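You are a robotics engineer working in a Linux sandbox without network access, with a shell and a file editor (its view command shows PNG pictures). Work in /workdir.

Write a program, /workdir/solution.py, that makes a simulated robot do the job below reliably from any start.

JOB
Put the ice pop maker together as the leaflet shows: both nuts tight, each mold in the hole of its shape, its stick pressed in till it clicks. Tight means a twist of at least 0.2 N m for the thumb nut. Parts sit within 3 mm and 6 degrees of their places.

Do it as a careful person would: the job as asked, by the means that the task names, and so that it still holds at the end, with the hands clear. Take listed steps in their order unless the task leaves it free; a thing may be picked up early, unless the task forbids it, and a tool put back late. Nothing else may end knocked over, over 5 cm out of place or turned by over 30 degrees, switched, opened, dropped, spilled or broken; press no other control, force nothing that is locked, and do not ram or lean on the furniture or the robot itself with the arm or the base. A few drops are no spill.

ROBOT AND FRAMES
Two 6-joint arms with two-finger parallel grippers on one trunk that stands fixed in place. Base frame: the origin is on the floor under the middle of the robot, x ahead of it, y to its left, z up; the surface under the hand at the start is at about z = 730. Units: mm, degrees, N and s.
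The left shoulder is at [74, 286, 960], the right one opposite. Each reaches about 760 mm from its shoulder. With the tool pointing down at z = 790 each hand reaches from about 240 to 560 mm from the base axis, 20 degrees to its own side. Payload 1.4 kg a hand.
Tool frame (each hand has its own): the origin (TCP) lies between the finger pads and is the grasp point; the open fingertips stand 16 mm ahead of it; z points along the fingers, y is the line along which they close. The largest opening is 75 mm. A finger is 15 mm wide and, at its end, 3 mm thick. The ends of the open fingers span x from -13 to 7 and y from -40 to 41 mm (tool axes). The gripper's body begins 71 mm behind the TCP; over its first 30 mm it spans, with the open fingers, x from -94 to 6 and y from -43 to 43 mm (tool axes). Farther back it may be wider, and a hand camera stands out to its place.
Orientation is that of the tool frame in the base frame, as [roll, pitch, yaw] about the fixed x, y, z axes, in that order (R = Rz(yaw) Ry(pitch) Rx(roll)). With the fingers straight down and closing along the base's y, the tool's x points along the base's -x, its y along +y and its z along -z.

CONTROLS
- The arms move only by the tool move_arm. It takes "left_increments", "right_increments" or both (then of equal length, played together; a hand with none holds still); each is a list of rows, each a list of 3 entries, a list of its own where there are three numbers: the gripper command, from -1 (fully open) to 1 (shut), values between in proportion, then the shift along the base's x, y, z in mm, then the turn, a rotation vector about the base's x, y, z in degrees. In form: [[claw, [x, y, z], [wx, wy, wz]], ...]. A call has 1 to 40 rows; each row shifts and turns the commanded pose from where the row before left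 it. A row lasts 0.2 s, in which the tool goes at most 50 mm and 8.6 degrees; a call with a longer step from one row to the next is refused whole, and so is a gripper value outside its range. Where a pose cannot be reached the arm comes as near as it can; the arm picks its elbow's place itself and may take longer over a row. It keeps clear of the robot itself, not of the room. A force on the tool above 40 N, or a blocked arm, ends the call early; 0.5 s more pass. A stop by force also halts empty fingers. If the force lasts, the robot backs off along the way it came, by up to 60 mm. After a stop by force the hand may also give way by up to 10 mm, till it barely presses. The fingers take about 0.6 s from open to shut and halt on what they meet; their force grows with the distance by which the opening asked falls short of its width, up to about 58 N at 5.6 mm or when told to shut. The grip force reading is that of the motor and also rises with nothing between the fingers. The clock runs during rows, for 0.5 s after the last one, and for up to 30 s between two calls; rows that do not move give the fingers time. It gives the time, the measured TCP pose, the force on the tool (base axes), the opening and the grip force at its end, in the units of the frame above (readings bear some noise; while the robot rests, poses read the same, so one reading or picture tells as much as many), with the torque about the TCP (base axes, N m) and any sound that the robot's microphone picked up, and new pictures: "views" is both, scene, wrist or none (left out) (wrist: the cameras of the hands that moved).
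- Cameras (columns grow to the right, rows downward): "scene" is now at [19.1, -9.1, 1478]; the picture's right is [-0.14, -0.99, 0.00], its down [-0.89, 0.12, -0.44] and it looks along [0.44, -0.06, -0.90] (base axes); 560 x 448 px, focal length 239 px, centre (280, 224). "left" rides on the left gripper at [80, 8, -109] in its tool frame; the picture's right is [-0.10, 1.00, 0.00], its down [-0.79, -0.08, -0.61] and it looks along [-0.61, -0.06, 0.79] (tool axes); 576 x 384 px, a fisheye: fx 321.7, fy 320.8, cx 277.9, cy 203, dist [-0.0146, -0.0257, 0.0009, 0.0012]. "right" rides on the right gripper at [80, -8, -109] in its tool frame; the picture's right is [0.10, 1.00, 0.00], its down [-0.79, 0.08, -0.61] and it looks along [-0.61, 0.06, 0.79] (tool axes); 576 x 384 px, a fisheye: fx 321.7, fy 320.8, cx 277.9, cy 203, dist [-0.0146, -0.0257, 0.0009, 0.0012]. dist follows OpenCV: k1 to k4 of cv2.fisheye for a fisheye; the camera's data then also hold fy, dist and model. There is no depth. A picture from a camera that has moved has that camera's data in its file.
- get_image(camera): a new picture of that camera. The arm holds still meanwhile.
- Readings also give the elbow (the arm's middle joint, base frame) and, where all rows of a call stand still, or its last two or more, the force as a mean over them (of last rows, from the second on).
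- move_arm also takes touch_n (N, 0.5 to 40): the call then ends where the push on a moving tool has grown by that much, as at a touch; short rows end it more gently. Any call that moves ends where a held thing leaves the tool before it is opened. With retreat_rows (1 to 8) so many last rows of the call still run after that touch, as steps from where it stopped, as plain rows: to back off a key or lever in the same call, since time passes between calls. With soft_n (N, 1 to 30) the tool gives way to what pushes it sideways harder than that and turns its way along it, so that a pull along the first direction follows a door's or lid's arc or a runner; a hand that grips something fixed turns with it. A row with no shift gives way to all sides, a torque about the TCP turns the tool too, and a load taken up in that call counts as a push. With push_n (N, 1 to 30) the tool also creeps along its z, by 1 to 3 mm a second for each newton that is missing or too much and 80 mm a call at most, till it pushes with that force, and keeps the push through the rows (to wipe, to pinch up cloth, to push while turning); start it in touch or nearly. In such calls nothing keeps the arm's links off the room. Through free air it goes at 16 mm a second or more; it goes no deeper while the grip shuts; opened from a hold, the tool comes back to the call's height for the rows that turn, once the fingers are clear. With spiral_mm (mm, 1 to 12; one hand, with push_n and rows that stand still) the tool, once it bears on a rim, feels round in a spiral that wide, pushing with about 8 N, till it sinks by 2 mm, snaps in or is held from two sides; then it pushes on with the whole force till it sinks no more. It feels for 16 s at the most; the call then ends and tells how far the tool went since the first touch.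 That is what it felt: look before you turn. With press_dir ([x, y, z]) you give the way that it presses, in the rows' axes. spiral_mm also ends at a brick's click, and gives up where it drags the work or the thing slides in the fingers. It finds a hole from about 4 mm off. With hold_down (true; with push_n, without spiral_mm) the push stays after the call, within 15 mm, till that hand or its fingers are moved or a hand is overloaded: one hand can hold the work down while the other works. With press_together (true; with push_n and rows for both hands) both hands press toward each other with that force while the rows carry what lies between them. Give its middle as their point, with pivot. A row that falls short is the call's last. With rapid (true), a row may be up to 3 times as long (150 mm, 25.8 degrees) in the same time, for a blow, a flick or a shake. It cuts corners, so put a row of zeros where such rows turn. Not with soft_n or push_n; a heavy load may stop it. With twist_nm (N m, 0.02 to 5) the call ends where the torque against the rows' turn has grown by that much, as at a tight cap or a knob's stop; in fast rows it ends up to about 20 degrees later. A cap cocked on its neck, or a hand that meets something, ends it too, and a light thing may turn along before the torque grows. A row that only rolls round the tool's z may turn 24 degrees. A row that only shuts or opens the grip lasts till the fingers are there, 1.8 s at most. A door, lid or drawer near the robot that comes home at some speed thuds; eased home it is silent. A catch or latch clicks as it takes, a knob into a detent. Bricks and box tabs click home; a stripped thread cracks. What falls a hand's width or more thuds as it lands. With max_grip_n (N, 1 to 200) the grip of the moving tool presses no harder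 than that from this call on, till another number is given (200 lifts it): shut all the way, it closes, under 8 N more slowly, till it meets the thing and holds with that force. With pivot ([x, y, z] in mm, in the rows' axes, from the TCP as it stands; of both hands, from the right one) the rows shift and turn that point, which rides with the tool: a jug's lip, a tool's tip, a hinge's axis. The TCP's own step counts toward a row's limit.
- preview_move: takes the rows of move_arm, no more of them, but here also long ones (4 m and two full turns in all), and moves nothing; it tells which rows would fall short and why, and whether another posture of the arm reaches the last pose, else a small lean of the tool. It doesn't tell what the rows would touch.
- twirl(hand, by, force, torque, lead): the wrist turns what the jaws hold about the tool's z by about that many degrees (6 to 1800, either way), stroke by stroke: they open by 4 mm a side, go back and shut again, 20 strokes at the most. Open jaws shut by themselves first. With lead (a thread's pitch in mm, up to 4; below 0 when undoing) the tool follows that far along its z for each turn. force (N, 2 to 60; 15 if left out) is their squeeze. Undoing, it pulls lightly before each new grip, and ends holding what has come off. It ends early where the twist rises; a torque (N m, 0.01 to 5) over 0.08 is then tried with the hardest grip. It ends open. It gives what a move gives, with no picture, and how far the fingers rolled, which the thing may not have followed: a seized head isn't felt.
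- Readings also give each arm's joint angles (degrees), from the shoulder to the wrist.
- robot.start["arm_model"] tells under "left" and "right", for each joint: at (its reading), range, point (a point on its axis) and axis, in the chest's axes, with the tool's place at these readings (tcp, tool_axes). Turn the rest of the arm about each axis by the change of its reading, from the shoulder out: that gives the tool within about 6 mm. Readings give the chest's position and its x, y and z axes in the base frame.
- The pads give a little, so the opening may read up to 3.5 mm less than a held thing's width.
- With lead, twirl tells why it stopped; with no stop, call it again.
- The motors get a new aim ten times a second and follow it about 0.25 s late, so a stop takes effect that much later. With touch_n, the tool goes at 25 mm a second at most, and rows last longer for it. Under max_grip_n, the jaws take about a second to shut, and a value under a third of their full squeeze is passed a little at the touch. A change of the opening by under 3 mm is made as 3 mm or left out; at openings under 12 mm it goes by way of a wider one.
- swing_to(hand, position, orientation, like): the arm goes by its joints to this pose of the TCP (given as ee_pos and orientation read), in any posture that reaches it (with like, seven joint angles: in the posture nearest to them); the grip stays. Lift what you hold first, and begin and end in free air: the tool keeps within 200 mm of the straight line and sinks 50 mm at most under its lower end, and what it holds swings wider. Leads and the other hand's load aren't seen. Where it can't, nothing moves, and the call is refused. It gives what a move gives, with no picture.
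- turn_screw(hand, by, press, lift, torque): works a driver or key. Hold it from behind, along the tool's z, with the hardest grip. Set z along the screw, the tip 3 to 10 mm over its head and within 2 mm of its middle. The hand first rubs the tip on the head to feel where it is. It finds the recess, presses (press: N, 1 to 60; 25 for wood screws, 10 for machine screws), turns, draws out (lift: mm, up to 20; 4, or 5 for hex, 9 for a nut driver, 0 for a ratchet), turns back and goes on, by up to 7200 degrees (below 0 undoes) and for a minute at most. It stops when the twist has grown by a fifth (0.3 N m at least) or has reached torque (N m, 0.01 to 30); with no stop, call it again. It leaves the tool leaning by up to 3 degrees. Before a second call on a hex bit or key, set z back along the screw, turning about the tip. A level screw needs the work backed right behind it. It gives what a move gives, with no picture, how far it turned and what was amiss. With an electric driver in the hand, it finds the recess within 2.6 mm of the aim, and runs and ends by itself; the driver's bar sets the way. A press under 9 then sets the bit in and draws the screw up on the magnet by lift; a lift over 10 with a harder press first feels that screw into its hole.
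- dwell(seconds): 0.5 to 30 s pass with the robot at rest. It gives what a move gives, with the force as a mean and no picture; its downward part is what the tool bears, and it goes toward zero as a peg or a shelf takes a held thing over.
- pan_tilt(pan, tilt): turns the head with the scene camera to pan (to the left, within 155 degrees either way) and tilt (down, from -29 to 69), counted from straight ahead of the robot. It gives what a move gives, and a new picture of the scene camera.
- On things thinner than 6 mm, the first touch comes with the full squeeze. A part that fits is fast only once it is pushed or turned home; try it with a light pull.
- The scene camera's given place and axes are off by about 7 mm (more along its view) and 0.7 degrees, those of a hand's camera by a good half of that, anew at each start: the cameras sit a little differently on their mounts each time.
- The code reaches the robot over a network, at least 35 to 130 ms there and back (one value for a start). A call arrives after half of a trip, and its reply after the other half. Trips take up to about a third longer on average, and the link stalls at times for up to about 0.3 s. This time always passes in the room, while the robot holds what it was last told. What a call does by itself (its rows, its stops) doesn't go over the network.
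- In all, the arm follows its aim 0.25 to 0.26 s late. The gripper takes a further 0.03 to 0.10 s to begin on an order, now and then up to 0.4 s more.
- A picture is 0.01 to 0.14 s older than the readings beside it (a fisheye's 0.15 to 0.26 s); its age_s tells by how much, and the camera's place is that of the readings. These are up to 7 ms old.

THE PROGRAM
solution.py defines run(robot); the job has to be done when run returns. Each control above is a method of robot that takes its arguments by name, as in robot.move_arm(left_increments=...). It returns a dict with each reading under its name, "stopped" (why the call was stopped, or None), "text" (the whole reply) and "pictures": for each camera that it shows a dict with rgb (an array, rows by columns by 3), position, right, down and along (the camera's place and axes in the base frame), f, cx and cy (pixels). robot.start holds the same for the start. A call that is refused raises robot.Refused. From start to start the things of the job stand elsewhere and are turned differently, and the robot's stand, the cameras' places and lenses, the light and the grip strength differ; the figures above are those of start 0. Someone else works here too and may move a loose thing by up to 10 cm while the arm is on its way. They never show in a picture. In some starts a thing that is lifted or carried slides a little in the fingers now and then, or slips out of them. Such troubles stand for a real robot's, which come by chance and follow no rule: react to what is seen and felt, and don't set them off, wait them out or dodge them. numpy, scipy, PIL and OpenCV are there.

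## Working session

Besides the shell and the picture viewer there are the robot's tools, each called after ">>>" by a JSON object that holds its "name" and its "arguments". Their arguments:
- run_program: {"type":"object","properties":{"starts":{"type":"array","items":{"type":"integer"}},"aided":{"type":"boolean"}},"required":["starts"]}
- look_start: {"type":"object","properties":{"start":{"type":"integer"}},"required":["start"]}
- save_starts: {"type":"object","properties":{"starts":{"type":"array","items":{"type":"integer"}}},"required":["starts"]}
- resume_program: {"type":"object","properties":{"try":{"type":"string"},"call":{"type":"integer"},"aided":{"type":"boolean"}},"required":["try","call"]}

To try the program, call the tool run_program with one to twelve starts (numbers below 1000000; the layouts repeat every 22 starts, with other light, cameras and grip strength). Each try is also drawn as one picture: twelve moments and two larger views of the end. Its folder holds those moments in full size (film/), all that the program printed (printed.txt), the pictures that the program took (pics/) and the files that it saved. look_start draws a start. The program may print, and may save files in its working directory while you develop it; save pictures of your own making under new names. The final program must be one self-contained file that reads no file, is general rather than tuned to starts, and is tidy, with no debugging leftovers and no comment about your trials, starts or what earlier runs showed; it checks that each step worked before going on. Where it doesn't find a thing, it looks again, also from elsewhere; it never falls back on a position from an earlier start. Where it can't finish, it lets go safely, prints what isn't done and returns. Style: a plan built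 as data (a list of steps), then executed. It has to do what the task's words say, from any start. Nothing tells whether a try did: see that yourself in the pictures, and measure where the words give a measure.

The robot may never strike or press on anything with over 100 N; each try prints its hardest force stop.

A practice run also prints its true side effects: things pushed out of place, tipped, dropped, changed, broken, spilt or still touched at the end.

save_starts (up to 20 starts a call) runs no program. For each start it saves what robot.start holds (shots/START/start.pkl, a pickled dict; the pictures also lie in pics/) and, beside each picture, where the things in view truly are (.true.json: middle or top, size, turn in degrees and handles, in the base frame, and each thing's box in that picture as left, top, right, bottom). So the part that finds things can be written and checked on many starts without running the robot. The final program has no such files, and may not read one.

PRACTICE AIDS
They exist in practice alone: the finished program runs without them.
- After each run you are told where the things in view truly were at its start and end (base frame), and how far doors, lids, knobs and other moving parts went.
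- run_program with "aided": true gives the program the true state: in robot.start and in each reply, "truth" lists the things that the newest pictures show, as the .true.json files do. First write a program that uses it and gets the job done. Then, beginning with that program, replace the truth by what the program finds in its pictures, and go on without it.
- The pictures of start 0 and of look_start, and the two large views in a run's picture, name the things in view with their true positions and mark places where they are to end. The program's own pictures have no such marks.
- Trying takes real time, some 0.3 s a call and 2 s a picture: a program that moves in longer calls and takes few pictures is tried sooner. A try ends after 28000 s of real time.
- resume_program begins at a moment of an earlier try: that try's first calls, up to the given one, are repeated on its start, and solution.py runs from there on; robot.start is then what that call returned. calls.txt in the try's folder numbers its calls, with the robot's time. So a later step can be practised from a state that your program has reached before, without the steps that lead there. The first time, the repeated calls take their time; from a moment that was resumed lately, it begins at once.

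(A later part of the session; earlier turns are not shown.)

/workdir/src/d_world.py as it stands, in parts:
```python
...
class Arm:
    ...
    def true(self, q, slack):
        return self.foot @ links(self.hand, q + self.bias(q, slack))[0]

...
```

```bash
cd /workdir; cat src/c_camera.py src/d_world.py
```

```text
# ------------------------------------------------------------------ pictures and edges

# For each colour: a feature that is high on it (u and v are red less green and green less blue,
# as shares of their sum), the least value that it has on the thing, and its least drop at the outline.
COLOURS = {
    "red": (lambda u, v, light: u - 0.6 * abs(v), 0.12, 0.08),
    "green": (lambda u, v, light: np.minimum(-u, v), 0.06, 0.07),
    "yellow": (lambda u, v, light: v - 0.3 * u.clip(0) + 2 * (u + 0.02).clip(None, 0), 0.165, 0.06),
    "blue": (lambda u, v, light: 0.6 * u.clip(None, 0) - v, 0.06, 0.04),
    "sky": (lambda u, v, light: -u - 2 * v.clip(0), 0.06, 0.05),
    "white": (lambda u, v, light: 0.3 * np.minimum(light, 0.35) - abs(u) - 0.4 * abs(v), 0.048, 0.022),
    "wood": (lambda u, v, light: v - 0.5 * abs(u) + 0.04 * light, 0.068, 0.03),
    "dark": (lambda u, v, light: -0.4 * light - abs(u) - abs(v), -0.26, 0.06),
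}
FAR = 1e5


def feature(colour, rgb):
    red, green, blue = np.moveaxis(rgb, -1, 0)
    total = red + green + blue + 12
    return COLOURS[colour][0]((red - green) / total, (green - blue) / total, total / 777)


def ramp(value, low, high):
    return np.clip((value - low) / (high - low), 0, 1)


def sample(image, pixels, how=cv2.INTER_LINEAR):
    """The image's values at an array of pixels (rows x columns x 2)."""
    return cv2.remap(image, pixels.astype(np.float32), None, how, borderMode=cv2.BORDER_REPLICATE)


class Picture:
    """A picture with its lens; T is the camera's pose."""

    def __init__(self, name, data):
        self.name, self.rgb = name, data["rgb"].astype(np.float32)
        self.focal = np.array([data["f"], data.get("fy", data["f"])])
        self.middle = np.array([data["cx"], data["cy"]])
        self.lens = data.get("dist")
        self.size = np.array(self.rgb.shape[1::-1])
        R = Rotation.from_matrix(np.c_[data["right"], data["down"], data["along"]]).as_matrix()
        self.told = self.T = pose(R, data["position"])
        self.cover = np.full(self.rgb.shape[:2], FAR, np.float32)

    def bent(self, a):
        k, square = self.lens, a * a
        return a * (1 + square * (k[0] + square * (k[1] + square * (k[2] + square * k[3]))))

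    def pixels(self, points):
        p = (points - self.T[:3, 3]) @ self.T[:3, :3]
        if self.lens is None:
            return p[..., :2] / np.maximum(p[..., 2:], 1) * self.focal + self.middle
        off = np.hypot(p[..., 0], p[..., 1]) + 1e-9
        scale = self.bent(np.minimum(np.arctan2(off, p[..., 2]), 1.5)) / off
        return p[..., :2] * scale[..., None] * self.focal + self.middle

    def rays(self, pixels):
        flat = (pixels - self.middle) / self.focal
        if self.lens is None:
            return unit(np.c_[flat, np.ones(len(flat))]) @ self.T[:3, :3].T
        a = off = norm(flat) + 1e-9
        for _ in range(8):
            a = a + off - self.bent(a)
        return np.c_[flat * (np.sin(a) / off)[:, None], np.cos(a)] @ self.T[:3, :3].T

    def at_height(self, pixels, z):
        rays = self.rays(pixels)
        return self.T[:3, 3] + rays * ((z - self.T[2, 3]) / np.minimum(rays[:, 2], -1e-3))[:, None]

    def hide(self, clouds, margin):
        """Notes that convex pieces of the robot, each a cloud of points, hide what lies behind them."""
        for cloud in clouds:
            cloud = cloud[unit(cloud - self.T[:3, 3]) @ self.T[:3, 2] > 0.1]
            if len(cloud) > 2:
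                outline = cv2.convexHull(self.pixels(cloud).clip(-2000, 2000).round().astype(np.int32))
                mask = cv2.fillConvexPoly(np.zeros(self.cover.shape, np.uint8), outline, 1)
                mask = cv2.polylines(mask, [outline], True, 1, 2 * margin) > 0
                self.cover[mask] = np.minimum(self.cover[mask], norm(cloud - self.T[:3, 3]).min())

    def shows(self, pixels, distances):
        """Whether what lies that far off at these pixels is in the picture and not behind the robot."""
        inside = ((pixels > 4) & (pixels < self.size - 5)).all(-1)
        if self.lens is not None:
            inside &= norm((pixels - self.middle) / self.focal) < 0.98
        whole = np.clip(pixels + 0.5, 0, self.size - 1).astype(int)
        return inside & (self.cover[whole[..., 1], whole[..., 0]] > distances)


def depth_of(shape, T, eye, rays):
    """How far rays from the eye go before they meet a shape at pose T."""
    depth = np.full(len(rays), np.inf)
    to_centre = apply(T, shape.centre) - eye
    near = to_centre @ to_centre - (rays @ to_centre) ** 2 < (shape.radius + 1) ** 2
    if near.any():
        depth[near] = shape.depth(apply(invert(T), eye), rays[near] @ T[:3, :3])
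    return depth


class Edges:
    """The edges of a shape that a picture should show: outlines, and borders of lit top faces."""

    def __init__(self, picture, shape, T, others):
        self.picture, self.shape = picture, shape
        eye = picture.T[:3, 3]
        to_eye = apply(invert(T), eye) - shape.points
        front_a, front_b = (to_eye * shape.faces_a).sum(1) > 0, (to_eye * shape.faces_b).sum(1) > 0
        up_a, up_b = shape.faces_a @ T[2, :3], shape.faces_b @ T[2, :3]
        outline = front_a != front_b
        lit = (np.maximum(up_a * front_a, up_b * front_b) > 0.8) & (abs(up_a - up_b) > 0.6)
        i = np.flatnonzero(outline | lit)
        points = apply(T, shape.points[i])
        shown = picture.shows(picture.pixels(points), norm(points - eye))
        i, points = i[shown], points[shown]
        distance, rays = norm(points - eye), unit(points - eye)
        darker = (shape.faces_a[i] - shape.faces_b[i]) * np.sign(up_b - up_a)[i, None]
        away = np.where(outline[i, None], shape.faces_a[i] + shape.faces_b[i], darker) @ T[:3, :3].T
        across = np.cross(rays, shape.tangents[i] @ T[:3, :3].T)
        spacing = norm(across) * shape.shares[i] * shape.step * picture.focal[0] / distance
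        across = unit(across) * np.sign((across * away).sum(1))[:, None]
        outer = unit(rays + across * 2.5 / picture.focal[0])
        seen = depth_of(shape, T, eye, rays) > distance - 1.5
        behind = depth_of(shape, T, eye, outer)
        alike = np.isfinite(behind)
        for other, T_other in others:
            j = np.flatnonzero(seen)
            both = depth_of(other, T_other, eye, np.vstack([rays[j], outer[j]])).reshape(2, -1)
            seen[j] = (both[0] > distance[j] - 1.5) & (both[1] > distance[j] - 8)
            alike[j] = np.where(both[1] < behind[j], other.colour == shape.colour, alike[j])
            behind[j] = np.minimum(behind[j], both[1])
        by_colour = outline[i] & ~alike
        self.index, self.by_colour = i, by_colour
        self.across, self.weights = across @ T[:3, :3], np.minimum(spacing / 4, 1.0)
        self.keep(seen & (by_colour | lit[i]))

    def keep(self, which):
        self.index, self.by_colour = self.index[which], self.by_colour[which]
        self.across, self.weights = self.across[which], self.weights[which]

    def search(self, T, covariance, limit):
        """Looks across each edge for steps of the right kind, as far as the pose is in doubt."""
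        picture, shape = self.picture, self.shape
        points = apply(T, shape.points[self.index])
        pixels = picture.pixels(points)
        slopes = np.stack([picture.pixels(points + 0.01 * axis) - pixels for axis in (X, Y, Z)], 2) / 0.01
        along = unit((slopes @ (shape.tangents[self.index] @ T[:3, :3].T)[..., None])[..., 0])
        normal = along[:, ::-1] * (1, -1)
        normal *= np.sign((normal * (slopes @ (self.across @ T[:3, :3].T)[..., None])[..., 0]).sum(1))[:, None]
        slopes = (normal[..., None] * slopes).sum(1)
        J = self.jacobian = np.c_[slopes, np.cross(points - apply(T, shape.centre), slopes) * RAD, self.by_colour]
        self.reach = math.ceil(np.clip(2.2 * np.sqrt(np.percentile((J @ covariance * J).sum(1), 90)), 3, limit))
        offsets = np.arange(-self.reach - 2.5, self.reach + 2.6, 0.5)
        line = pixels[:, None] + normal[:, None] * offsets[:, None]
        rgb = sum(sample(picture.rgb, line + along[:, None] * aside, cv2.INTER_CUBIC) for aside in (-1.2, 0, 1.2)) / 3
        rgb = rgb.clip(0)
        step = rgb[:, 5:-3] - rgb[:, 3:-5]
        strength = np.where(self.by_colour[:, None], norm(step), -step.sum(2) / math.sqrt(3))
        value, (least, drop) = feature(shape.colour, rgb), COLOURS[shape.colour][1:]
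        inside, outside = value[:, 1:-9], value[:, 9:-1]
        gate = np.where(self.by_colour[:, None], ramp(inside - outside, drop / 2, drop), 1.0)
        gate *= ramp(np.maximum(inside, value[:, 3:-7]), least - drop / 2, least)
        gate *= picture.shows(line[:, 5:-5], norm(points - picture.T[:3, 3])[:, None])
        before, peak, after = strength[:, :-2], strength[:, 1:-1], strength[:, 2:]
        top = (peak > before) & (peak >= after)
        self.found = offsets[5:-5] + top * 0.25 * (before - after) / np.minimum(before - 2 * peak + after, -1e-6)
        self.trust = top * gate * ramp(peak, 3, 12) * (1 + peak / 30)
        best = np.argsort(-self.trust, axis=1)[:, :6]
        self.found, self.trust = np.take_along_axis(self.found, best, 1), np.take_along_axis(self.trust, best, 1)

    def match(self, expected, spread):
        """Where each edge most likely lies, given where it is expected, and its weight."""
        odds = self.trust * np.exp(-0.5 * ((self.found - expected[:, None]) / spread) ** 2)
        total = odds.sum(1) + 1e-9
        return (odds * self.found).sum(1) / total, self.weights * total / (total + 0.25)
# ------------------------------------------------------------------ the estimate of arms and things

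LEVEL = np.array([1, 1, 0, 0, 0, 1.0])
BALL = unit(block((-1, 0, 1), (-1, 0, 1), (-1, 0, 1))[np.arange(27) != 13])


def read_pose(reply, hand):
    R = Rotation.from_euler("xyz", reply[hand + "_orientation"], degrees=True).as_matrix()
    return pose(R, reply[hand + "_ee_pos"])


@functools.lru_cache(maxsize=None)
def clouds(shape):
    return [np.vstack([solid.corners, solid.skin(60)[0]]) for solid in shape.solids]


class Arm:
    """An arm's readings, and the errors that lie between them and the truth."""

    FOOT, ZERO, MOUNT, FLEX, PLAY, DRIFT = (slice(6 * k, 6 * k + 6) for k in range(6))
    TYPICAL = np.r_[np.zeros(18), 0, 0.04, 0.03, 0.28, 0.35, 0, 0.135, 0.17, 0.17, 0.14, 0.18, 0.05, np.zeros(6)]
    SPREAD = np.r_[9, 9, 9, 0.7, 0.7, 0.7, 1, 1.2, 1.2, 3, 3, 3, 3, 3, 3, 0.4, 0.4, 0.4,
                   0, 0.015, 0.02, 0.12, 0.2, 0, 0.04, 0.08, 0.08, 0.06, 0.06, 0.04, 0.04, 0.03, 0.04, 0.07, 0.07, 0.07]
    MASSES = np.array([1.4, 1.0, 0.45, 0.4, 0.7])

    def __init__(self, hand, first, reply):
        self.hand, self.slot = hand, np.arange(first, first + 36)
        self.errors = self.TYPICAL.copy()
        self.q, self.slack, self.load = joints(hand, read_pose(reply, hand))[0], np.zeros(6), None
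        self.read(reply)

    def read(self, reply):
        """Takes a reply's readings; returns how far the joints went."""
        self.reading, self.opening = read_pose(reply, self.hand), reply[self.hand + "_gripper_width"]
        travel = joints(self.hand, self.reading)[0] - self.q
        self.q, self.slack = self.q + travel, np.clip(self.slack + travel / 0.135, -1, 1)
        return norm(travel)

    def strains(self, q, slack):
        """The torque of gravity on each joint, and the side of its play at which the joint rests."""
        T, points, axes = links(self.hand, q)
        centres = np.vstack([(points[1:5] + points[2:]) / 2, apply(T, (-40, 0, -90))])
        weights = np.triu(np.tile(self.MASSES, (6, 1)), -1) * 9.81e-3
        arms = weights @ centres - weights.sum(1)[:, None] * points
        torques = axes[:, 1] * arms[:, 0] - axes[:, 0] * arms[:, 1]
        side = np.tanh(torques / 0.1)
        return torques, side - (1 - abs(side)) * slack

    def bias(self, q, slack):
        torques, side = self.strains(q, slack)
        e = self.errors
        return e[self.ZERO] + e[self.DRIFT] + e[self.FLEX] * torques + e[self.PLAY] * side

    @property
    def foot(self):
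        return twist(self.errors[self.FOOT], ARM_FOOT[self.hand])

    def true(self, q, slack):
        return self.foot @ links(self.hand, q + self.bias(q, slack))[0]

    @property
    def T(self):
        return self.true(self.q, self.slack)

    def solve(self, T):
        """The joint readings, near enough for planning, at which the tool is truly at T, and their room."""
        q, room = joints(self.hand, invert(self.foot) @ T)
        q = q - self.errors[self.ZERO]
        return q, np.minimum(room, np.minimum(q - JOINT_RANGE[:, 0], JOINT_RANGE[:, 1] - q).min(-1))

    def reading_for(self, T):
        """What the arm will read when its tool has gone from here to the true pose T."""
        true = joints(self.hand, invert(self.foot) @ T)[0]
        way = true - self.q - self.bias(self.q, self.slack)
        slack = np.clip(self.slack + way / 0.06, -1, 1)
        return links(self.hand, true - self.bias(self.q + way, slack))[0]

    def jacobian(self, about):
        """How the errors shift and turn the tool, about a point."""
        _, points, axes = links(self.hand, self.q + self.errors[self.ZERO])
        each = np.c_[np.cross(axes, about - points) * RAD, axes].T
        torques, side = self.strains(self.q, self.slack)
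        return np.hstack([carried(ARM_FOOT[self.hand], about), each, np.zeros((6, 6)), each * torques, each * side, each])

    def fingers(self):
        return [(FINGERS[side], self.T @ pose(at=Y * side * self.opening / 2)) for side in (1, -1)]


class Body:
    """A thing at pose T. While a hand holds it, grip is its pose in the tool's frame."""

    def __init__(self, kind, slot):
        self.kind, self.shape, self.slot = kind, SHAPES[kind], slot
        self.T, self.arm, self.grip = np.eye(4), None, None
        self.support = self.evidence = 0.0

    @property
    def centre(self):
        return apply(self.T, self.shape.centre)


class World:
    """Arms, scene camera and things, with the covariance of their errors (a Kalman filter)."""

    CAMERA = np.arange(72, 78)

    def __init__(self, reply):
        self.arms = {hand: Arm(hand, 36 * k, reply) for k, hand in enumerate(HANDS)}
        self.scene, self.bodies = np.zeros(6), []
        self.table = np.array([[150.0, -700], [800, 700]])
        self.casts = {name: [] for name in ("scene", *HANDS)}
        self.P = np.diag(np.r_[Arm.SPREAD, Arm.SPREAD, 5, 5, 8, 0.7, 0.7, 0.7] ** 2)

    def read(self, reply):
        for arm in self.arms.values():
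            kept, i = math.exp(-arm.read(reply) / 20), arm.slot[Arm.DRIFT]
            arm.errors[Arm.DRIFT] *= kept
            self.P[i] *= kept
            self.P[:, i] *= kept
            self.P[i, i] += (1 - kept ** 2) * Arm.SPREAD[Arm.DRIFT] ** 2
        self.refresh()

    def refresh(self):
        for body in self.bodies:
            if body.arm:
                body.T = body.arm.T @ body.grip

    def all(self, kind):
        return [body for body in self.bodies if kind in body.kind]

    def one(self, kind):
        return next(iter(self.all(kind)), None)

    def add(self, kind, T, spread):
        body = Body(kind, len(self.P) + np.arange(6))
        self.P = np.pad(self.P, (0, 6))
        self.bodies.append(body)
        self.put(body, T, spread)
        return body

    def remove(self, body):
        kept = np.setdiff1d(np.arange(len(self.P)), body.slot)
        self.P = self.P[np.ix_(kept, kept)]
        self.bodies.remove(body)
        for other in self.bodies:
            other.slot = np.searchsorted(kept, other.slot)

    def put(self, body, T, spread, arm=None, axes=np.eye(3), about=None):
        """Starts a thing's estimate anew, at rest or in an arm's hand."""
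        if body.arm and body.arm.load is body:
            body.arm.load = None
        body.T, body.arm = T, arm
        if arm:
            body.grip, arm.load = invert(arm.T) @ T, body
        self.P[body.slot] = self.P[:, body.slot] = 0
        self.loosen([body], spread, axes, about)

    def loosen(self, bodies, spread, axes=np.eye(3), about=None):
        """Allows that things may have shifted and turned together by about that much."""
        G = np.zeros((len(self.P), 6))
        for body in bodies:
            lever = carried(bodies[0].centre if about is None else about, body.centre)
            G[body.slot] = in_axes(body.T[:3, :3].T) @ lever @ in_axes(axes) * spread
        self.P += G @ G.T

    def jacobian(self, body, about):
        """How the errors shift and turn a thing, about a point."""
        H = np.zeros((6, len(self.P)))
        H[:, body.slot] = carried(body.centre, about) @ in_axes(body.T[:3, :3])
        if body.arm:
            H[:, body.arm.slot] = body.arm.jacobian(about)
        return H

    def camera_jacobian(self, picture, about, moving=True):
        H, arm = np.zeros((6, len(self.P))), self.arms.get(picture.name)
        if arm and moving:
            H[:, arm.slot] = arm.jacobian(about)
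        slot = arm.slot[Arm.MOUNT] if arm else self.CAMERA
        H[:, slot] = carried(picture.T[:3, 3], about) @ in_axes(picture.T[:3, :3])
        return H

    def correct(self, change):
        for arm in self.arms.values():
            arm.errors += change[arm.slot]
        self.scene += change[self.CAMERA]
        for body in self.bodies:
            own = twist(change[body.slot], body.shape.centre)
            body.T = body.T @ own
            if body.arm:
                body.grip = body.grip @ own
        self.refresh()

    def learn(self, H, surprise, noise):
        """Takes in that H times the errors is known to be surprise, give or take noise."""
        gain = np.linalg.solve(H @ self.P @ H.T + np.diag(np.square(noise)), H @ self.P).T
        self.correct(gain @ surprise)
        self.P -= gain @ H @ self.P

    def picture(self, name, data):
        """A picture just taken, with the robot's own parts in it marked."""
        picture = Picture(name, data)
        if name in self.arms:
            arm = self.arms[name]
            picture.q, picture.slack, picture.mount = arm.q, arm.slack, invert(arm.reading) @ picture.told
        self.aim(picture)
        self.mask(picture)
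        self.balance(picture)
        return picture

    def balance(self, picture):
        """Takes a camera's colour cast out, going by the robot's own grey parts."""
        if picture.name in self.arms:
            patch = block((7,), np.linspace(8, 13, 5), np.linspace(-50, -28, 12))
            fingers = zip(self.arms[picture.name].fingers(), (1, -1))
            grey = np.vstack([apply(T, patch * (1, side, 1)) for (_, T), side in fingers])
        else:
            grey = block(np.linspace(60, 140, 8), np.linspace(-200, 200, 30), (870,))
        colours = sample(picture.rgb, picture.pixels(grey)[None])[0]
        self.casts[picture.name].append(np.median(colours / (colours.mean(1, keepdims=True) + 1e-3), 0))
        picture.rgb /= np.median(self.casts[picture.name], 0).clip(0.85, 1.15).astype(np.float32)

    def aim(self, picture):
        arm = self.arms.get(picture.name)
        if arm:
            picture.T = arm.true(picture.q, picture.slack) @ picture.mount @ twist(arm.errors[Arm.MOUNT])
        else:
            picture.T = picture.told @ twist(self.scene)

    def mask(self, picture):
        picture.cover[:] = FAR
        for arm in self.arms.values():
            own = arm.hand == picture.name
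            pieces = arm.fingers() + [(PALM, arm.T), (CAMERA, arm.T)][:1 if own else 2]
            picture.hide([apply(T, cloud) for shape, T in pieces for cloud in clouds(shape)], 2 if own else 3)
            if not own:
                balls = apply(arm.foot, arm_balls(arm.hand, arm.q + arm.errors[Arm.ZERO]))
                picture.hide([centre + BALL * ARM_BALL for centre in balls], 3)

    def sights(self, pictures, bodies, current, with_fingers):
        """For each thing in each picture: the thing, its edges, its pose, and how the errors move it there."""
        for picture in pictures:
            self.aim(picture)
            for body in bodies:
                others = [(other.shape, other.T) for other in self.bodies if other is not body]
                edges = Edges(picture, body.shape, body.T, others + [(PLATFORM, np.eye(4))])
                if edges.weights.sum() > 4:
                    H = self.jacobian(body, body.centre)
                    yield body, edges, body.T, H - self.camera_jacobian(picture, body.centre) * current
            if with_fingers and picture.name in self.arms:
                for shape, T in self.arms[picture.name].fingers():
                    bare = copy.copy(picture)
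                    bare.cover = np.full_like(picture.cover, FAR)
                    edges = Edges(bare, shape, T, [])
                    edges.keep(edges.by_colour & (shape.points[edges.index, 2] > -25))
                    yield None, edges, T, -self.camera_jacobian(picture, apply(T, shape.centre), moving=False)

    def fit(self, pictures, bodies=None, current=True, with_fingers=False):
        """Refines the estimate by the edges in pictures; those that are not current leave the arms alone."""
        bodies = [body for body in self.bodies if body.kind != "leaflet"] if bodies is None else bodies
        total, limit, absent = np.zeros(len(self.P)), 40.0, []
        for body in bodies:
            body.support = body.evidence = 0.0
        for _ in range(6):
            sights = [sight for sight in self.sights(pictures, bodies, current, with_fingers) if sight[0] not in absent]
            if not sights:
                self.correct(-total)
                return
            H = np.vstack([np.vstack([sight[3], np.zeros(len(self.P))]) for sight in sights])
            own = [0.12, 0.12, 0.12, 0.12, 0.12, 0.12, 0.2] if current else [0.6, 0.6, 0.6, 0.3, 0.3, 0.3, 0.2]
            S = H @ self.P @ H.T + np.diag(np.tile(own, len(sights)) ** 2)
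            blocks = [slice(7 * k, 7 * k + 7) for k in range(len(sights))]
            for (_, edges, T, _), k in zip(sights, blocks):
                edges.search(T, S[k, k], limit)
            pull, strength, supports = anneal([sight[1] for sight in sights], blocks, S, H @ total)
            change = self.P @ H.T @ pull - total
            self.correct(change)
            total += change
            moved = max(abs(sight[1].jacobian @ (H[k] @ change)).max() for sight, k in zip(sights, blocks))
            for body in set(sight[0] for sight in sights) - {None}:
                mine = np.array([each for sight, each in zip(sights, supports) if sight[0] is body])
                body.support, body.evidence = mine[:, 0].sum() / mine[:, 1].sum(), mine[:, 1].sum()
            doubted = [body for body in bodies if body not in absent and body.evidence and body.support < 0.3]
            if limit < 40:
                absent += doubted
            if moved < 1.5 and not doubted:
                break
            limit = float(np.clip(moved, 3, limit / 2))
        self.P -= self.P @ H.T @ np.linalg.solve(np.eye(len(S)) + strength @ S, strength) @ H @ self.P
        self.P = (self.P + self.P.T) / 2
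        for picture in pictures:
            self.aim(picture)


def anneal(all_edges, blocks, S, already):
    """Matches edges ever more strictly. S is the covariance of their shifts, already what was applied."""
    shift, strength, drive = np.zeros(len(S)), np.zeros_like(S), np.zeros(len(S))
    for share in np.linspace(0, 1, 9):
        supports = []
        for edges, k in zip(all_edges, blocks):
            J, spread = edges.jacobian, (0.55 * edges.reach) ** (1 - share) * 0.7 ** share
            found, weights = edges.match(J @ shift[k], spread)
            supports.append((weights.sum(), edges.weights.sum()))
            weights = weights * ramp(weights.sum() / edges.weights.sum(), 0.15, 0.5) / spread ** 2
            strength[k, k] = J.T @ (J * weights[:, None])
            drive[k] = J.T @ (weights * found) + strength[k, k] @ already[k]
        pull = np.linalg.solve(np.eye(len(S)) + strength @ S, drive)
        shift = S @ pull - already
    return pull, strength, supports
```

```bash
cd /workdir; cat src/e_find.py dev/lib.py dev/vw.py dev/t16.py dev/t18.py dev/xlib.py
```

```text
# ------------------------------------------------------------------ finding things

CHANCE = np.random.default_rng(0)
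VIVID = ("red", "green", "yellow", "blue")
LEANS = {"stick": (0, 104, 116), "mold": (0, 83, 180), "stand": (0, 90), "nut": (0, 90)}


def family(kind):
    return kind.split()[-1]


def spun(T, changes, about):
    """Poses that are shifted and turned in the base's axes, each about a point of its own frame."""
    R = Rotation.from_rotvec(changes[:, 3:], degrees=True).as_matrix() @ T[..., :3, :3]
    return pose(R, apply(T, about) + changes[:, :3] - R @ about)


class Sheet:
    """A picture, and what the known things explain of it."""

    def __init__(self, picture, table):
        self.picture = picture
        height, width = picture.cover.shape
        pixels = np.mgrid[0:width:2, 0:height:2].T.reshape(-1, 2) + 0.5
        self.rays, self.size = picture.rays(pixels), (width, height)
        self.depth, self.owner = np.full(len(pixels), FAR), np.full(len(pixels), "", object)
        self.open = picture.shows(np.mgrid[0:width, 0:height].T, 0)
        smooth = cv2.GaussianBlur(picture.rgb, (0, 0), 0.7)
        self.looks = {colour: ramp(feature(colour, smooth) - least, -drop / 3, drop / 3).astype(np.float32)
                      for colour, (_, least, drop) in COLOURS.items()}
        self.looks["sky"] *= 1 - self.looks["blue"]
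        self.looks["wood"] *= 1 - np.maximum(self.looks["yellow"], self.looks["green"])
        ground = picture.at_height(pixels, TABLE)[:, :2]
        self.off_table = self.whole(((ground < table[0]) | (ground > table[1])).any(1))
        self.paint(PLATFORM, np.eye(4))

    def whole(self, coarse):
        coarse = coarse.reshape(self.size[1] // 2, -1).astype(np.float32)
        return cv2.resize(coarse, self.size, interpolation=cv2.INTER_NEAREST)

    def paint(self, shape, T):
        depth = depth_of(shape, T, self.picture.T[:3, 3], self.rays)
        self.owner[depth < self.depth] = shape.colour
        self.depth = np.minimum(self.depth, depth)

    def tune(self, colour, hiding):
        """Rates each pixel for a thing of that colour: +1 if it calls for one, -1 if it rules one out."""
        unexplained = {each: self.looks[each] * (1 - cv2.dilate(self.whole(self.owner == each), np.ones((5, 5))))
                       for each in (colour, *hiding)}
        other = np.max([unexplained[each] * (each != colour) for each in unexplained], 0)
        if colour == "white":
            unexplained[colour] *= 1 - self.off_table * (self.whole(self.owner == "") > 0)
        self.rating = (unexplained[colour] - (1 - self.looks[colour]) * (1 - other)) * self.open
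        self.layers = np.dstack([self.rating, np.minimum(self.whole(self.depth) + 5, self.picture.cover)])

    def rate(self, points):
        """The rating at points (rows x columns x 3), zero where they are hidden."""
        layers = sample(self.layers, self.picture.pixels(points).clip(-9, 999))
        return layers[..., 0] * (layers[..., 1] > norm(points - self.picture.T[:3, 3].astype(points.dtype)))


class Finder:
    """Looks in pictures for poses at which a thing covers the pixels of its colour that nothing else explains."""

    def __init__(self, world, pictures, without=()):
        self.world, self.pictures = world, pictures
        self.sheets = [Sheet(picture, world.table) for picture in pictures]
        for body in world.bodies:
            if body not in without:
                self.paint(body)

    def paint(self, body):
        for sheet in self.sheets:
            sheet.paint(body.shape, body.T)

    def tune(self, kind):
        colour = SHAPES[kind].colour
        for sheet in self.sheets:
            sheet.tune(colour, VIVID + ("white",) * (colour == "wood"))

    def score(self, shape, poses, count=120):
        """For each pose, the area that speaks for it less that against it, and all of the area that speaks."""
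        skin, normals, area = shape.skin(count)
        poses = poses.astype(np.float32)
        points = skin.astype(np.float32) @ poses[:, :3, :3].transpose(0, 2, 1) + poses[:, None, :3, 3]
        centres = apply(poses, shape.centre)
        total, speaking = np.zeros((2, len(poses)))
        for sheet in self.sheets:
            to_eye = sheet.picture.T[:3, 3] - centres
            i = np.flatnonzero(unit(to_eye) @ sheet.picture.T[:3, 2] < -0.4)
            if len(i):
                facing = ((unit(to_eye[i])[:, None] @ poses[i, :3, :3])[:, 0] @ normals.T).clip(0)
                rating = sheet.rate(points[i]) * facing
                weight = area * np.minimum(sheet.picture.focal[0] / norm(to_eye[i]), 1) ** 2
                total[i] += weight * rating.sum(1)
                speaking[i] += weight * abs(rating).sum(1)
        sunk = np.maximum(TABLE - 3 - points[..., 2].min(1), 0)
        return total - sunk * speaking / 20, speaking

    def climb(self, shape, poses, spread, count=120, tumble=True):
        """The best pose near any of the given ones, by random steps that grow finer."""
        scores = self.score(shape, poses, count)[0]
        for kept, tries, rounds, scale in ((150, 1, 7, 1.0), (40, 3, 8, 0.7), (10, 10, 8, 0.4), (2, 40, 6, 0.2)):
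            best = np.argsort(-scores)[:kept]
            poses, scores = poses[best], scores[best]
            for _ in range(rounds):
                trial = np.repeat(poses, tries, 0)
                steps = CHANCE.normal(size=(len(trial), 6)) * spread * scale * CHANCE.uniform(0.2, 1, (len(trial), 1))
                trial = spun(trial, steps, shape.centre)
                if tumble:
                    rolls = CHANCE.uniform(0, 180, len(trial)) * (CHANCE.random(len(trial)) < 0.3)
                    trial = trial @ pose(rot(Z, rolls))
                rated = self.score(shape, trial, count)[0].reshape(-1, tries)
                pick = rated.argmax(1) + tries * np.arange(len(poses))
                better = rated.max(1) > scores
                poses[better], scores[better] = trial[pick[better]], rated.max(1)[better]
        T = poses[scores.argmax()]
        total, speaking = self.score(shape, T[None], count)
        return T, total[0], total[0] / max(speaking[0], 1)

    def level(self, kind, around, reach, turns=15):
        """A thing that lies level, within reach of the given pose."""
        self.tune(kind)
        changes = CHANCE.uniform(-1, 1, (1500, 6)) * np.r_[np.broadcast_to(reach, 2), 0, 0, 0, turns]
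        shape = SHAPES[kind]
        return self.climb(shape, spun(around, changes, shape.centre), LEVEL * (20, 20, 0, 0, 0, 4), 300, False)

    def spots(self, low, high, count):
        """Points in a box at which the pictures agree on an unexplained thing of the colour."""
        spots = [np.zeros((0, 3))]
        for sheet in self.sheets:
            pixels = np.argwhere(sheet.rating > 0.6)[:, ::-1]
            if len(pixels):
                pixels = pixels[CHANCE.integers(len(pixels), size=30000 // len(self.sheets))]
                spots.append(sheet.picture.at_height(pixels, CHANCE.uniform(low[2], high[2], len(pixels))))
        spots = np.vstack(spots)
        spots = spots[((spots > low) & (spots < high)).all(1)]
        if len(spots) < 10:
            return None
        votes = np.array([sheet.rate(spots[None])[0] for sheet in self.sheets])
        votes = np.minimum(votes.clip(0).sum(0), 3) + 1.5 * votes.clip(None, 0).sum(0)
        odds = np.exp(3 * (votes - votes.max()))
        return spots[CHANCE.choice(len(spots), count, p=odds / odds.sum())]

    def judge(self, kind, T):
        """Fits a pose to the edges. Gives the pose, and a merit that is zero unless the thing is there."""
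        trial = self.world.add(kind, T, np.array([2, 2, 2, 3, 3, 5.0]))
        self.world.fit(self.pictures, [trial], current=False)
        self.world.remove(trial)
        total, speaking = self.score(trial.shape, trial.T[None], 400)
        there = trial.support > 0.45 and total[0] > max(0.45 * speaking[0], 100)
        return trial.T, total[0] * trial.support * there

    def loose(self, kind, low, high, count=1500):
        """The best pose of a part within a box, standing or lying, and its merit."""
        self.tune(kind)
        shape, spots, found = SHAPES[kind], self.spots(low, high, count), [(None, 0.0)]
        for lean in LEANS[family(kind)] if spots is not None else ():
            R = rot(Z, CHANCE.uniform(0, 360, count)) @ rot(Y, lean) @ rot(Z, 90 * CHANCE.integers(2, size=count))
            skin = shape.skin(120)[0][CHANCE.integers(120, size=count)]
            poses = pose(R, spots - (R @ skin[..., None])[..., 0])
            T, total, share = self.climb(shape, poses, np.array([8, 8, 8, 5, 5, 18.0]))
            if share > 0.3:
                found.append(self.judge(kind, T))
        return max(found, key=lambda each: each[1])
import glob,os,pickle,sys,time
import numpy as np
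np.set_printoptions(precision=2,suppress=True,linewidth=170)
for _f in sorted(glob.glob('/workdir/src/*.py')): exec(compile(open(_f).read(),_f,'exec'))
def grid(ims,n):
    H=max(i.shape[0] for i in ims);W=max(i.shape[1] for i in ims)
    ims=[np.pad(i,((0,H-i.shape[0]),(0,W-i.shape[1]),(0,0))) for i in ims]
    while len(ims)%n: ims.append(ims[0]*0)
    return np.vstack([np.hstack(ims[i:i+n]) for i in range(0,len(ims),n)])
from lib import *
def overlay(w,c,sc=1.5,crop=None,names=True):
    im=cv2.resize(c.rgb[...,::-1].clip(0,255).astype(np.uint8),None,fx=sc,fy=sc,interpolation=cv2.INTER_CUBIC)
    for b in w.bodies:
        e=Edges(c,b.shape,b.T,[(o.shape,o.T) for o in w.bodies if o is not b])
        for u,k in zip((c.pixels(apply(b.T,b.shape.points[e.index]))+.5)*sc-.5,e.by_colour): cv2.circle(im,tuple((u*16).astype(int).tolist()),14,(255,0,255) if k else (0,0,0),-1,cv2.LINE_AA,4)
    if crop is not None: im=im[int(crop[1]*sc):int(crop[3]*sc),int(crop[0]*sc):int(crop[2]*sc)]
    return im[::-1,::-1].copy() if c.name!='scene' else im
def oldlog(run):
    L=pickle.load(open(f'/workdir/runs/{run}/log.pkl','rb'))
    for i in range(1,len(L)):
        for k,v in L[i-1][2].items():
            if k!='pictures': L[i][2].setdefault(k,v)
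    return [l[2] for l in L]
def brief(b): return f'{b.kind} {b.centre.round(1)} z{b.T[:3,2].round(2)} x{b.T[:3,0].round(2)} sup {b.support:.2f}/{b.evidence:.0f}'
from vw import *
import json
def furniture(w,c):
    f=Finder(w,[c])
    def get(kind,around,reach,turns=12):
        t=time.time();T,sc,sh=f.level(kind,around,reach,turns);b=w.add(kind,T,np.array([6,6,.3,.05,.05,2]));f.paint(b);return b,sh
    b,s0=get('base',pose(rot(Z,90),(450,0,730)),(220,300))
    r,s1=get('rack',pose(at=b.T[:3,3]+(-50,-300,0)),130)
    l,s2=get('board',pose(at=b.T[:3,3]+(-50,300,0)),130)
    p,s3=get('plate',shifted(l.T,20*Z),130)
    e,s4=get('leaflet',pose(at=(r.T[:3,3]+l.T[:3,3])/2+(190,0,0)),40,5)
    w.fit([c],w.bodies);w.table=np.array([r.T[:2,3]-(190,240),l.T[:2,3]+(200,240)])
    return s0,s1,s2,s3,s4
if __name__=='__main__':
  ims=[]
  for s in map(int,sys.argv[1:]):
    o=pickle.load(open(f'shots/{s}/start.pkl','rb'));w=World(o);c=w.picture('scene',o['pictures']['scene']);t=time.time();sh=furniture(w,c)
    tr={t['name']:t for t in json.load(open(f'shots/{s}/pics/000_scene.true.json'))['things']}
    b=w.one('base').T[:2,3];print(s,f'{time.time()-t:.1f}s',np.round(sh,2),'base err',(b-tr['freezer base']['centre'][:2]).round(),[ (x.kind[0],(x.T[:2,3]-b).round().tolist(),round(azimuth(x.T[:3,0])),round(x.support,1)) for x in w.bodies[1:]])
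    ims.append(overlay(w,c,1)[60:360])
  cv2.imwrite('v/a.png',grid(ims,3))
from t16 import *
L=oldlog(sys.argv[1]);w=World(L[0]);w.read(L[3]);c=w.picture('scene',L[3]['pictures']['scene']);print(furniture(w,c))
pics=[];use=eval(sys.argv[2])
for i,o in enumerate(L[:57]):
    w.read(o)
    for h,p in o.get('pictures',{}).items():
        if h=='scene' or i not in use: continue
        c=w.picture(h,p);w.fit([c],with_fingers=True);pics.append(c)
for c in pics: w.aim(c)
t0=time.time();f=Finder(w,pics);print('finder',time.time()-t0)
for kind in sorted(PARTS,key=lambda k:'mold' not in k):
  for n in range(2):
    t=time.time();T,sc=f.loose(kind,np.array([120,-700,730]),np.array([750,600,870]))
    if not sc: print(kind,'none');continue
    b=w.add(kind,T,np.ones(6));w.fit(pics,[b],current=False);f.paint(b)
    print(f'{time.time()-t:.1f}s {sc:.0f}',brief(b),gap(T,b.T)[1].round())
cv2.imwrite('v/a.png',grid([overlay(w,c,1) for c in pics[::2]],3))
import numpy as np, pickle, time, math
from scipy.spatial.transform import Rotation as Rot
np.set_printoptions(precision=2,suppress=True,linewidth=160)
def rotv(v): return Rot.from_rotvec(np.asarray(v,float),degrees=True).as_matrix()
def vec(R): return Rot.from_matrix(R).as_rotvec(degrees=True)
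def rpy(a): return Rot.from_euler('xyz',a,degrees=True).as_matrix()
def Rz(a):
    c,s=math.cos(math.radians(a)),math.sin(math.radians(a));return np.array([[c,-s,0],[s,c,0],[0,0,1.]])
def Ry(a):
    c,s=math.cos(math.radians(a)),math.sin(math.radians(a));return np.array([[c,0,s],[0,1.,0],[-s,0,c]])
def Rx(a):
    c,s=math.cos(math.radians(a)),math.sin(math.radians(a));return np.array([[1.,0,0],[0,c,-s],[0,s,c]])
def pose(R=np.eye(3),p=(0,0,0)):
    T=np.eye(4);T[:3,:3]=R;T[:3,3]=p;return T
inv=np.linalg.inv
DOWN=np.diag([-1.,1,-1])
SG={'left':-1,'right':1}
LIM=np.array([[-148,173],[-88,118],[2,175],[-88,88],[2,178],[-118,118.]])
def fk(h,q):
    s=SG[h]
    T=pose(Rz(s*q[0]),(60,-300*s,960))@pose(Ry(q[1]),(20,0,0))@pose(Ry(q[2]-90),(0,0,264))@pose(Ry(q[3]-90),(245,0,60))
    return T@pose(Rx(-s*(q[4]-90))@Rz(-s*q[5]),(0,0,-74))@pose(DOWN,(-44,0,-166.3))
def ik(h,T,margin=2):
    s=SG[h];R=T[:3,:3]
    W=T[:3,3]-R@(44,0,166.3)-(60,-300*s,960)
    a1=math.degrees(math.atan2(W[1],W[0]))
    M=Rz(-a1)@R@DOWN
    ph,a5,a6=Rot.from_matrix(M).as_euler('YXZ',degrees=True)
    P=Rz(-a1)@W+Ry(ph)@(0,0,74.)-(20,0,0)
    d=math.hypot(P[0],P[2]);L1,L2=264,math.hypot(245,60)
    c=(d*d-L1*L1-L2*L2)/(2*L1*L2)
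    if abs(c)>0.995: return None
    e=math.acos(c)
    j2=math.degrees(math.atan2(P[0],P[2])-math.atan2(L2*math.sin(e),L1+L2*math.cos(e)))
    j3=math.degrees(e+math.atan2(60,245))
    q=np.array([s*a1,j2,j3,ph+180-j2-j3,90-s*a5,-s*a6])
    if (q<LIM[:,0]+margin).any() or (q>LIM[:,1]-margin).any(): return None
    return q
def cam_pose(c): return pose(np.c_[c['right'],c['down'],c['along']],c['position'])
class X:
    def __init__(s,robot):
        s.r=robot;s.log=[];s.last=robot.start;s.log.append(('start',{},robot.start))
        s.cmd={h:s.T(h) for h in SG};s.claw={h:1-2*robot.start[h+'_gripper_width']/75 for h in SG}
        for h in SG: s.claw[h]=float(np.clip(s.claw[h],-1,1))
    def T(s,h): return pose(rpy(s.last[h+'_orientation']),s.last[h+'_ee_pos'])
    def q(s,h): return np.delete(s.last[h+'_joint angles'],2)
    def call(s,name,**k):
        o=getattr(s.r,name)(**k);s.log.append((name,dict(k,cmd={h:s.cmd[h].copy() for h in SG}),o))
        if 'left_ee_pos' in o: s.last=o
        if o.get('stopped'): print('STOPPED',name,o['stopped'])
        return o
    def rows(s,h,Ts,**k):
        rows=[]
        for T in Ts:
            rows.append([s.claw[h],(T[:3,3]-s.cmd[h][:3,3]).tolist(),vec(T[:3,:3]@s.cmd[h][:3,:3].T).tolist()]);s.cmd[h]=T.copy()
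        for i in range(0,len(rows),40):
            o=s.call('move_arm',**{h+'_increments':rows[i:i+40]},**k)
            if o['stopped']: break
        return o
    def line(s,h,T,mm=30,deg=6,hold=0,**k):
        A=s.cmd[h];w=vec(T[:3,:3]@A[:3,:3].T);d=T[:3,3]-A[:3,3]
        n=max(1,int(np.ceil(max(np.linalg.norm(d)/mm,np.linalg.norm(w)/deg))))
        return s.rows(h,[pose(rotv(w*i/n)@A[:3,:3],A[:3,3]+d*i/n) for i in range(1,n+1)]+[T]*hold,**k)
    def joint(s,h,T,hold=2,**k):
        q0=ik(h,s.cmd[h],-5);q1=ik(h,T)
        if q1 is None: print('unreachable',h,T[:3,3]);return None
        n=1
        while True:
            Ts=[fk(h,q0+(q1-q0)*i/n) for i in range(n+1)]
            if all(np.linalg.norm(a[:3,3]-b[:3,3])<40 and np.linalg.norm(vec(a[:3,:3]@b[:3,:3].T))<7.5 for a,b in zip(Ts,Ts[1:])): break
            n+=1
        return s.rows(h,Ts[1:]+[T]*hold,**k)
    def grip(s,h,w,n=4,**k):
        s.claw[h]=float(np.clip(1-2*w/75,-1,1));return s.rows(h,[s.cmd[h]]*n,**k)
    def rep(s,h,tag=''):
        T=s.T(h);o=s.last
        print(tag,h,'t',o['time'],'pos',T[:3,3],'err',T[:3,3]-s.cmd[h][:3,3],vec(T[:3,:3]@s.cmd[h][:3,:3].T),'F',o[h+'_wrist_force'],o[h+'_torque'],'w',o[h+'_gripper_width'],o[h+'_grip_force'])
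    def save(s,name='log.pkl'): pickle.dump(s.log,open(name,'wb'))
def tool_R(az,tilt=0,side=0,roll=0):
    return Rz(az)@Ry(-tilt)@Rx(side)@Rz(roll)@DOWN
def view_T(target,dist,R,ang=20):
    d=R@np.array([-math.sin(math.radians(ang)),0,math.cos(math.radians(ang))])
    return pose(R,np.array(target)-d*dist-R@(80,0,-109))
```

View /workdir/start0/pics/000_scene.png

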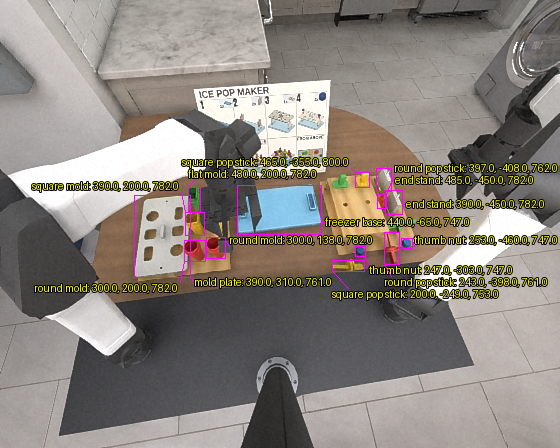

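```bash
cd /workdir; python3 - <<'E'
import json
d=json.load(open('shots/0/pics/000_scene.true.json'))
for k,v in d.items():
    if k!='things': print(k,v)
for t in d['things']: print(t)
E
ls v | head -50; cat dev/show.py
```

```text
time_s 0.0
{'name': 'freezer base', 'centre': [440.0, -65.0, 747.0], 'size': [280.0, 160.0, 35.0], 'yaw': -90.0, 'tilt': 0, 'foot_top_z': [730.0, 765.0], 'box': [237, 185, 321, 234]}
{'name': 'end stand', 'centre': [390.0, -450.0, 782.0], 'size': [12.0, 56.0, 88.0], 'yaw': -90.0, 'tilt': 0, 'foot_top_z': [738.0, 826.0], 'box': [385, 190, 402, 214]}
{'name': 'end stand', 'centre': [485.0, -450.0, 782.0], 'size': [12.0, 56.0, 88.0], 'yaw': -90.0, 'tilt': 0, 'foot_top_z': [738.0, 826.0], 'box': [376, 168, 391, 191]}
{'name': 'mold plate', 'centre': [390.0, 310.0, 761.0], 'size': [272.0, 154.0, 23.0], 'yaw': 0.0, 'tilt': 0, 'foot_top_z': [750.0, 773.0], 'box': [134, 195, 190, 277]}
{'name': 'round mold', 'centre': [300.0, 200.0, 782.0], 'size': [46.0, 46.0, 89.0], 'yaw': 0.0, 'tilt': 0, 'foot_top_z': [738.0, 827.0], 'box': [184, 240, 205, 261]}
{'name': 'round mold', 'centre': [300.0, 138.0, 782.0], 'size': [46.0, 46.0, 89.0], 'yaw': 0.0, 'tilt': 0, 'foot_top_z': [738.0, 827.0], 'box': [206, 237, 225, 258]}
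{'name': 'square mold', 'centre': [390.0, 200.0, 782.0], 'size': [44.0, 44.0, 89.0], 'yaw': 0.0, 'tilt': 0, 'foot_top_z': [738.0, 827.0], 'box': [185, 212, 204, 235]}
{'name': 'square mold', 'centre': [390.0, 138.0, 782.0], 'size': [44.0, 44.0, 89.0], 'yaw': 0.0, 'tilt': 0, 'foot_top_z': [738.0, 827.0]}
{'name': 'flat mold', 'centre': [480.0, 200.0, 782.0], 'size': [56.0, 34.0, 89.0], 'yaw': 0.0, 'tilt': 0, 'foot_top_z': [738.0, 827.0], 'box': [188, 187, 200, 212]}
{'name': 'flat mold', 'centre': [480.0, 138.0, 782.0], 'size': [56.0, 34.0, 89.0], 'yaw': 0.0, 'tilt': 0, 'foot_top_z': [738.0, 827.0]}
{'name': 'thumb nut', 'centre': [253.0, -460.0, 747.0], 'size': [27.0, 27.0, 19.0], 'yaw': -173.0, 'tilt': 0, 'foot_top_z': [738.0, 757.0], 'box': [401, 238, 412, 248]}
{'name': 'thumb nut', 'centre': [247.0, -303.0, 747.0], 'size': [27.0, 27.0, 19.0], 'yaw': -158.0, 'tilt': 0, 'foot_top_z': [738.0, 757.0], 'box': [355, 246, 365, 256]}
{'name': 'round pop stick', 'centre': [397.0, -408.0, 762.0], 'size': [42.0, 42.0, 108.0], 'yaw': -39.0, 'tilt': 107, 'foot_top_z': [726.0, 797.0], 'box': [377, 194, 386, 208]}
{'name': 'round pop stick', 'centre': [243.0, -398.0, 761.0], 'size': [42.0, 42.0, 108.0], 'yaw': -180.0, 'tilt': 116, 'foot_top_z': [717.0, 804.0], 'box': [384, 232, 399, 264]}
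{'name': 'square pop stick', 'centre': [465.0, -355.0, 800.0], 'size': [40.0, 40.0, 108.0], 'yaw': -90.0, 'tilt': 0, 'foot_top_z': [746.0, 854.0], 'box': [355, 172, 369, 187]}
{'name': 'square pop stick', 'centre': [200.0, -249.0, 753.0], 'size': [40.0, 40.0, 108.0], 'yaw': 176.0, 'tilt': 108, 'foot_top_z': [717.0, 789.0], 'box': [332, 260, 364, 271]}
a.png
b.png
m0.png
m1.png
m2.png
m3.png
m4.png
import pickle,cv2,numpy as np,sys
def pics(run):
    L=pickle.load(open(f'{run}/log.pkl','rb'));return L
if __name__=='__main__':
    L=pics(sys.argv[1]);out=sys.argv[2];sc=float(sys.argv[3]);ims=[]
    for a in sys.argv[4:]:
        i,_,c=a.partition(':');P=L[int(i)][2]['pictures'];c=c or list(P)[0]
        im=P[c]['rgb'][...,::-1]
        if c!='scene': im=im[::-1,::-1]
        else: im=cv2.resize(im,(576,384))
        im=cv2.resize(im,None,fx=sc,fy=sc,interpolation=cv2.INTER_CUBIC).copy();cv2.putText(im,a,(5,25),0,.8,(0,255,255),2);ims.append(im)
    n=2 if sc>1 else 3
    while len(ims)%n: ims.append(ims[0]*0)
    cv2.imwrite(out,np.vstack([np.hstack(ims[i:i+n]) for i in range(0,len(ims),n)]))
```

```bash
cd /workdir; python3 dev/show.py runs/005_start0 v/a.png 1 5 8 17 32 35 45
```

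```text
(no output)
```

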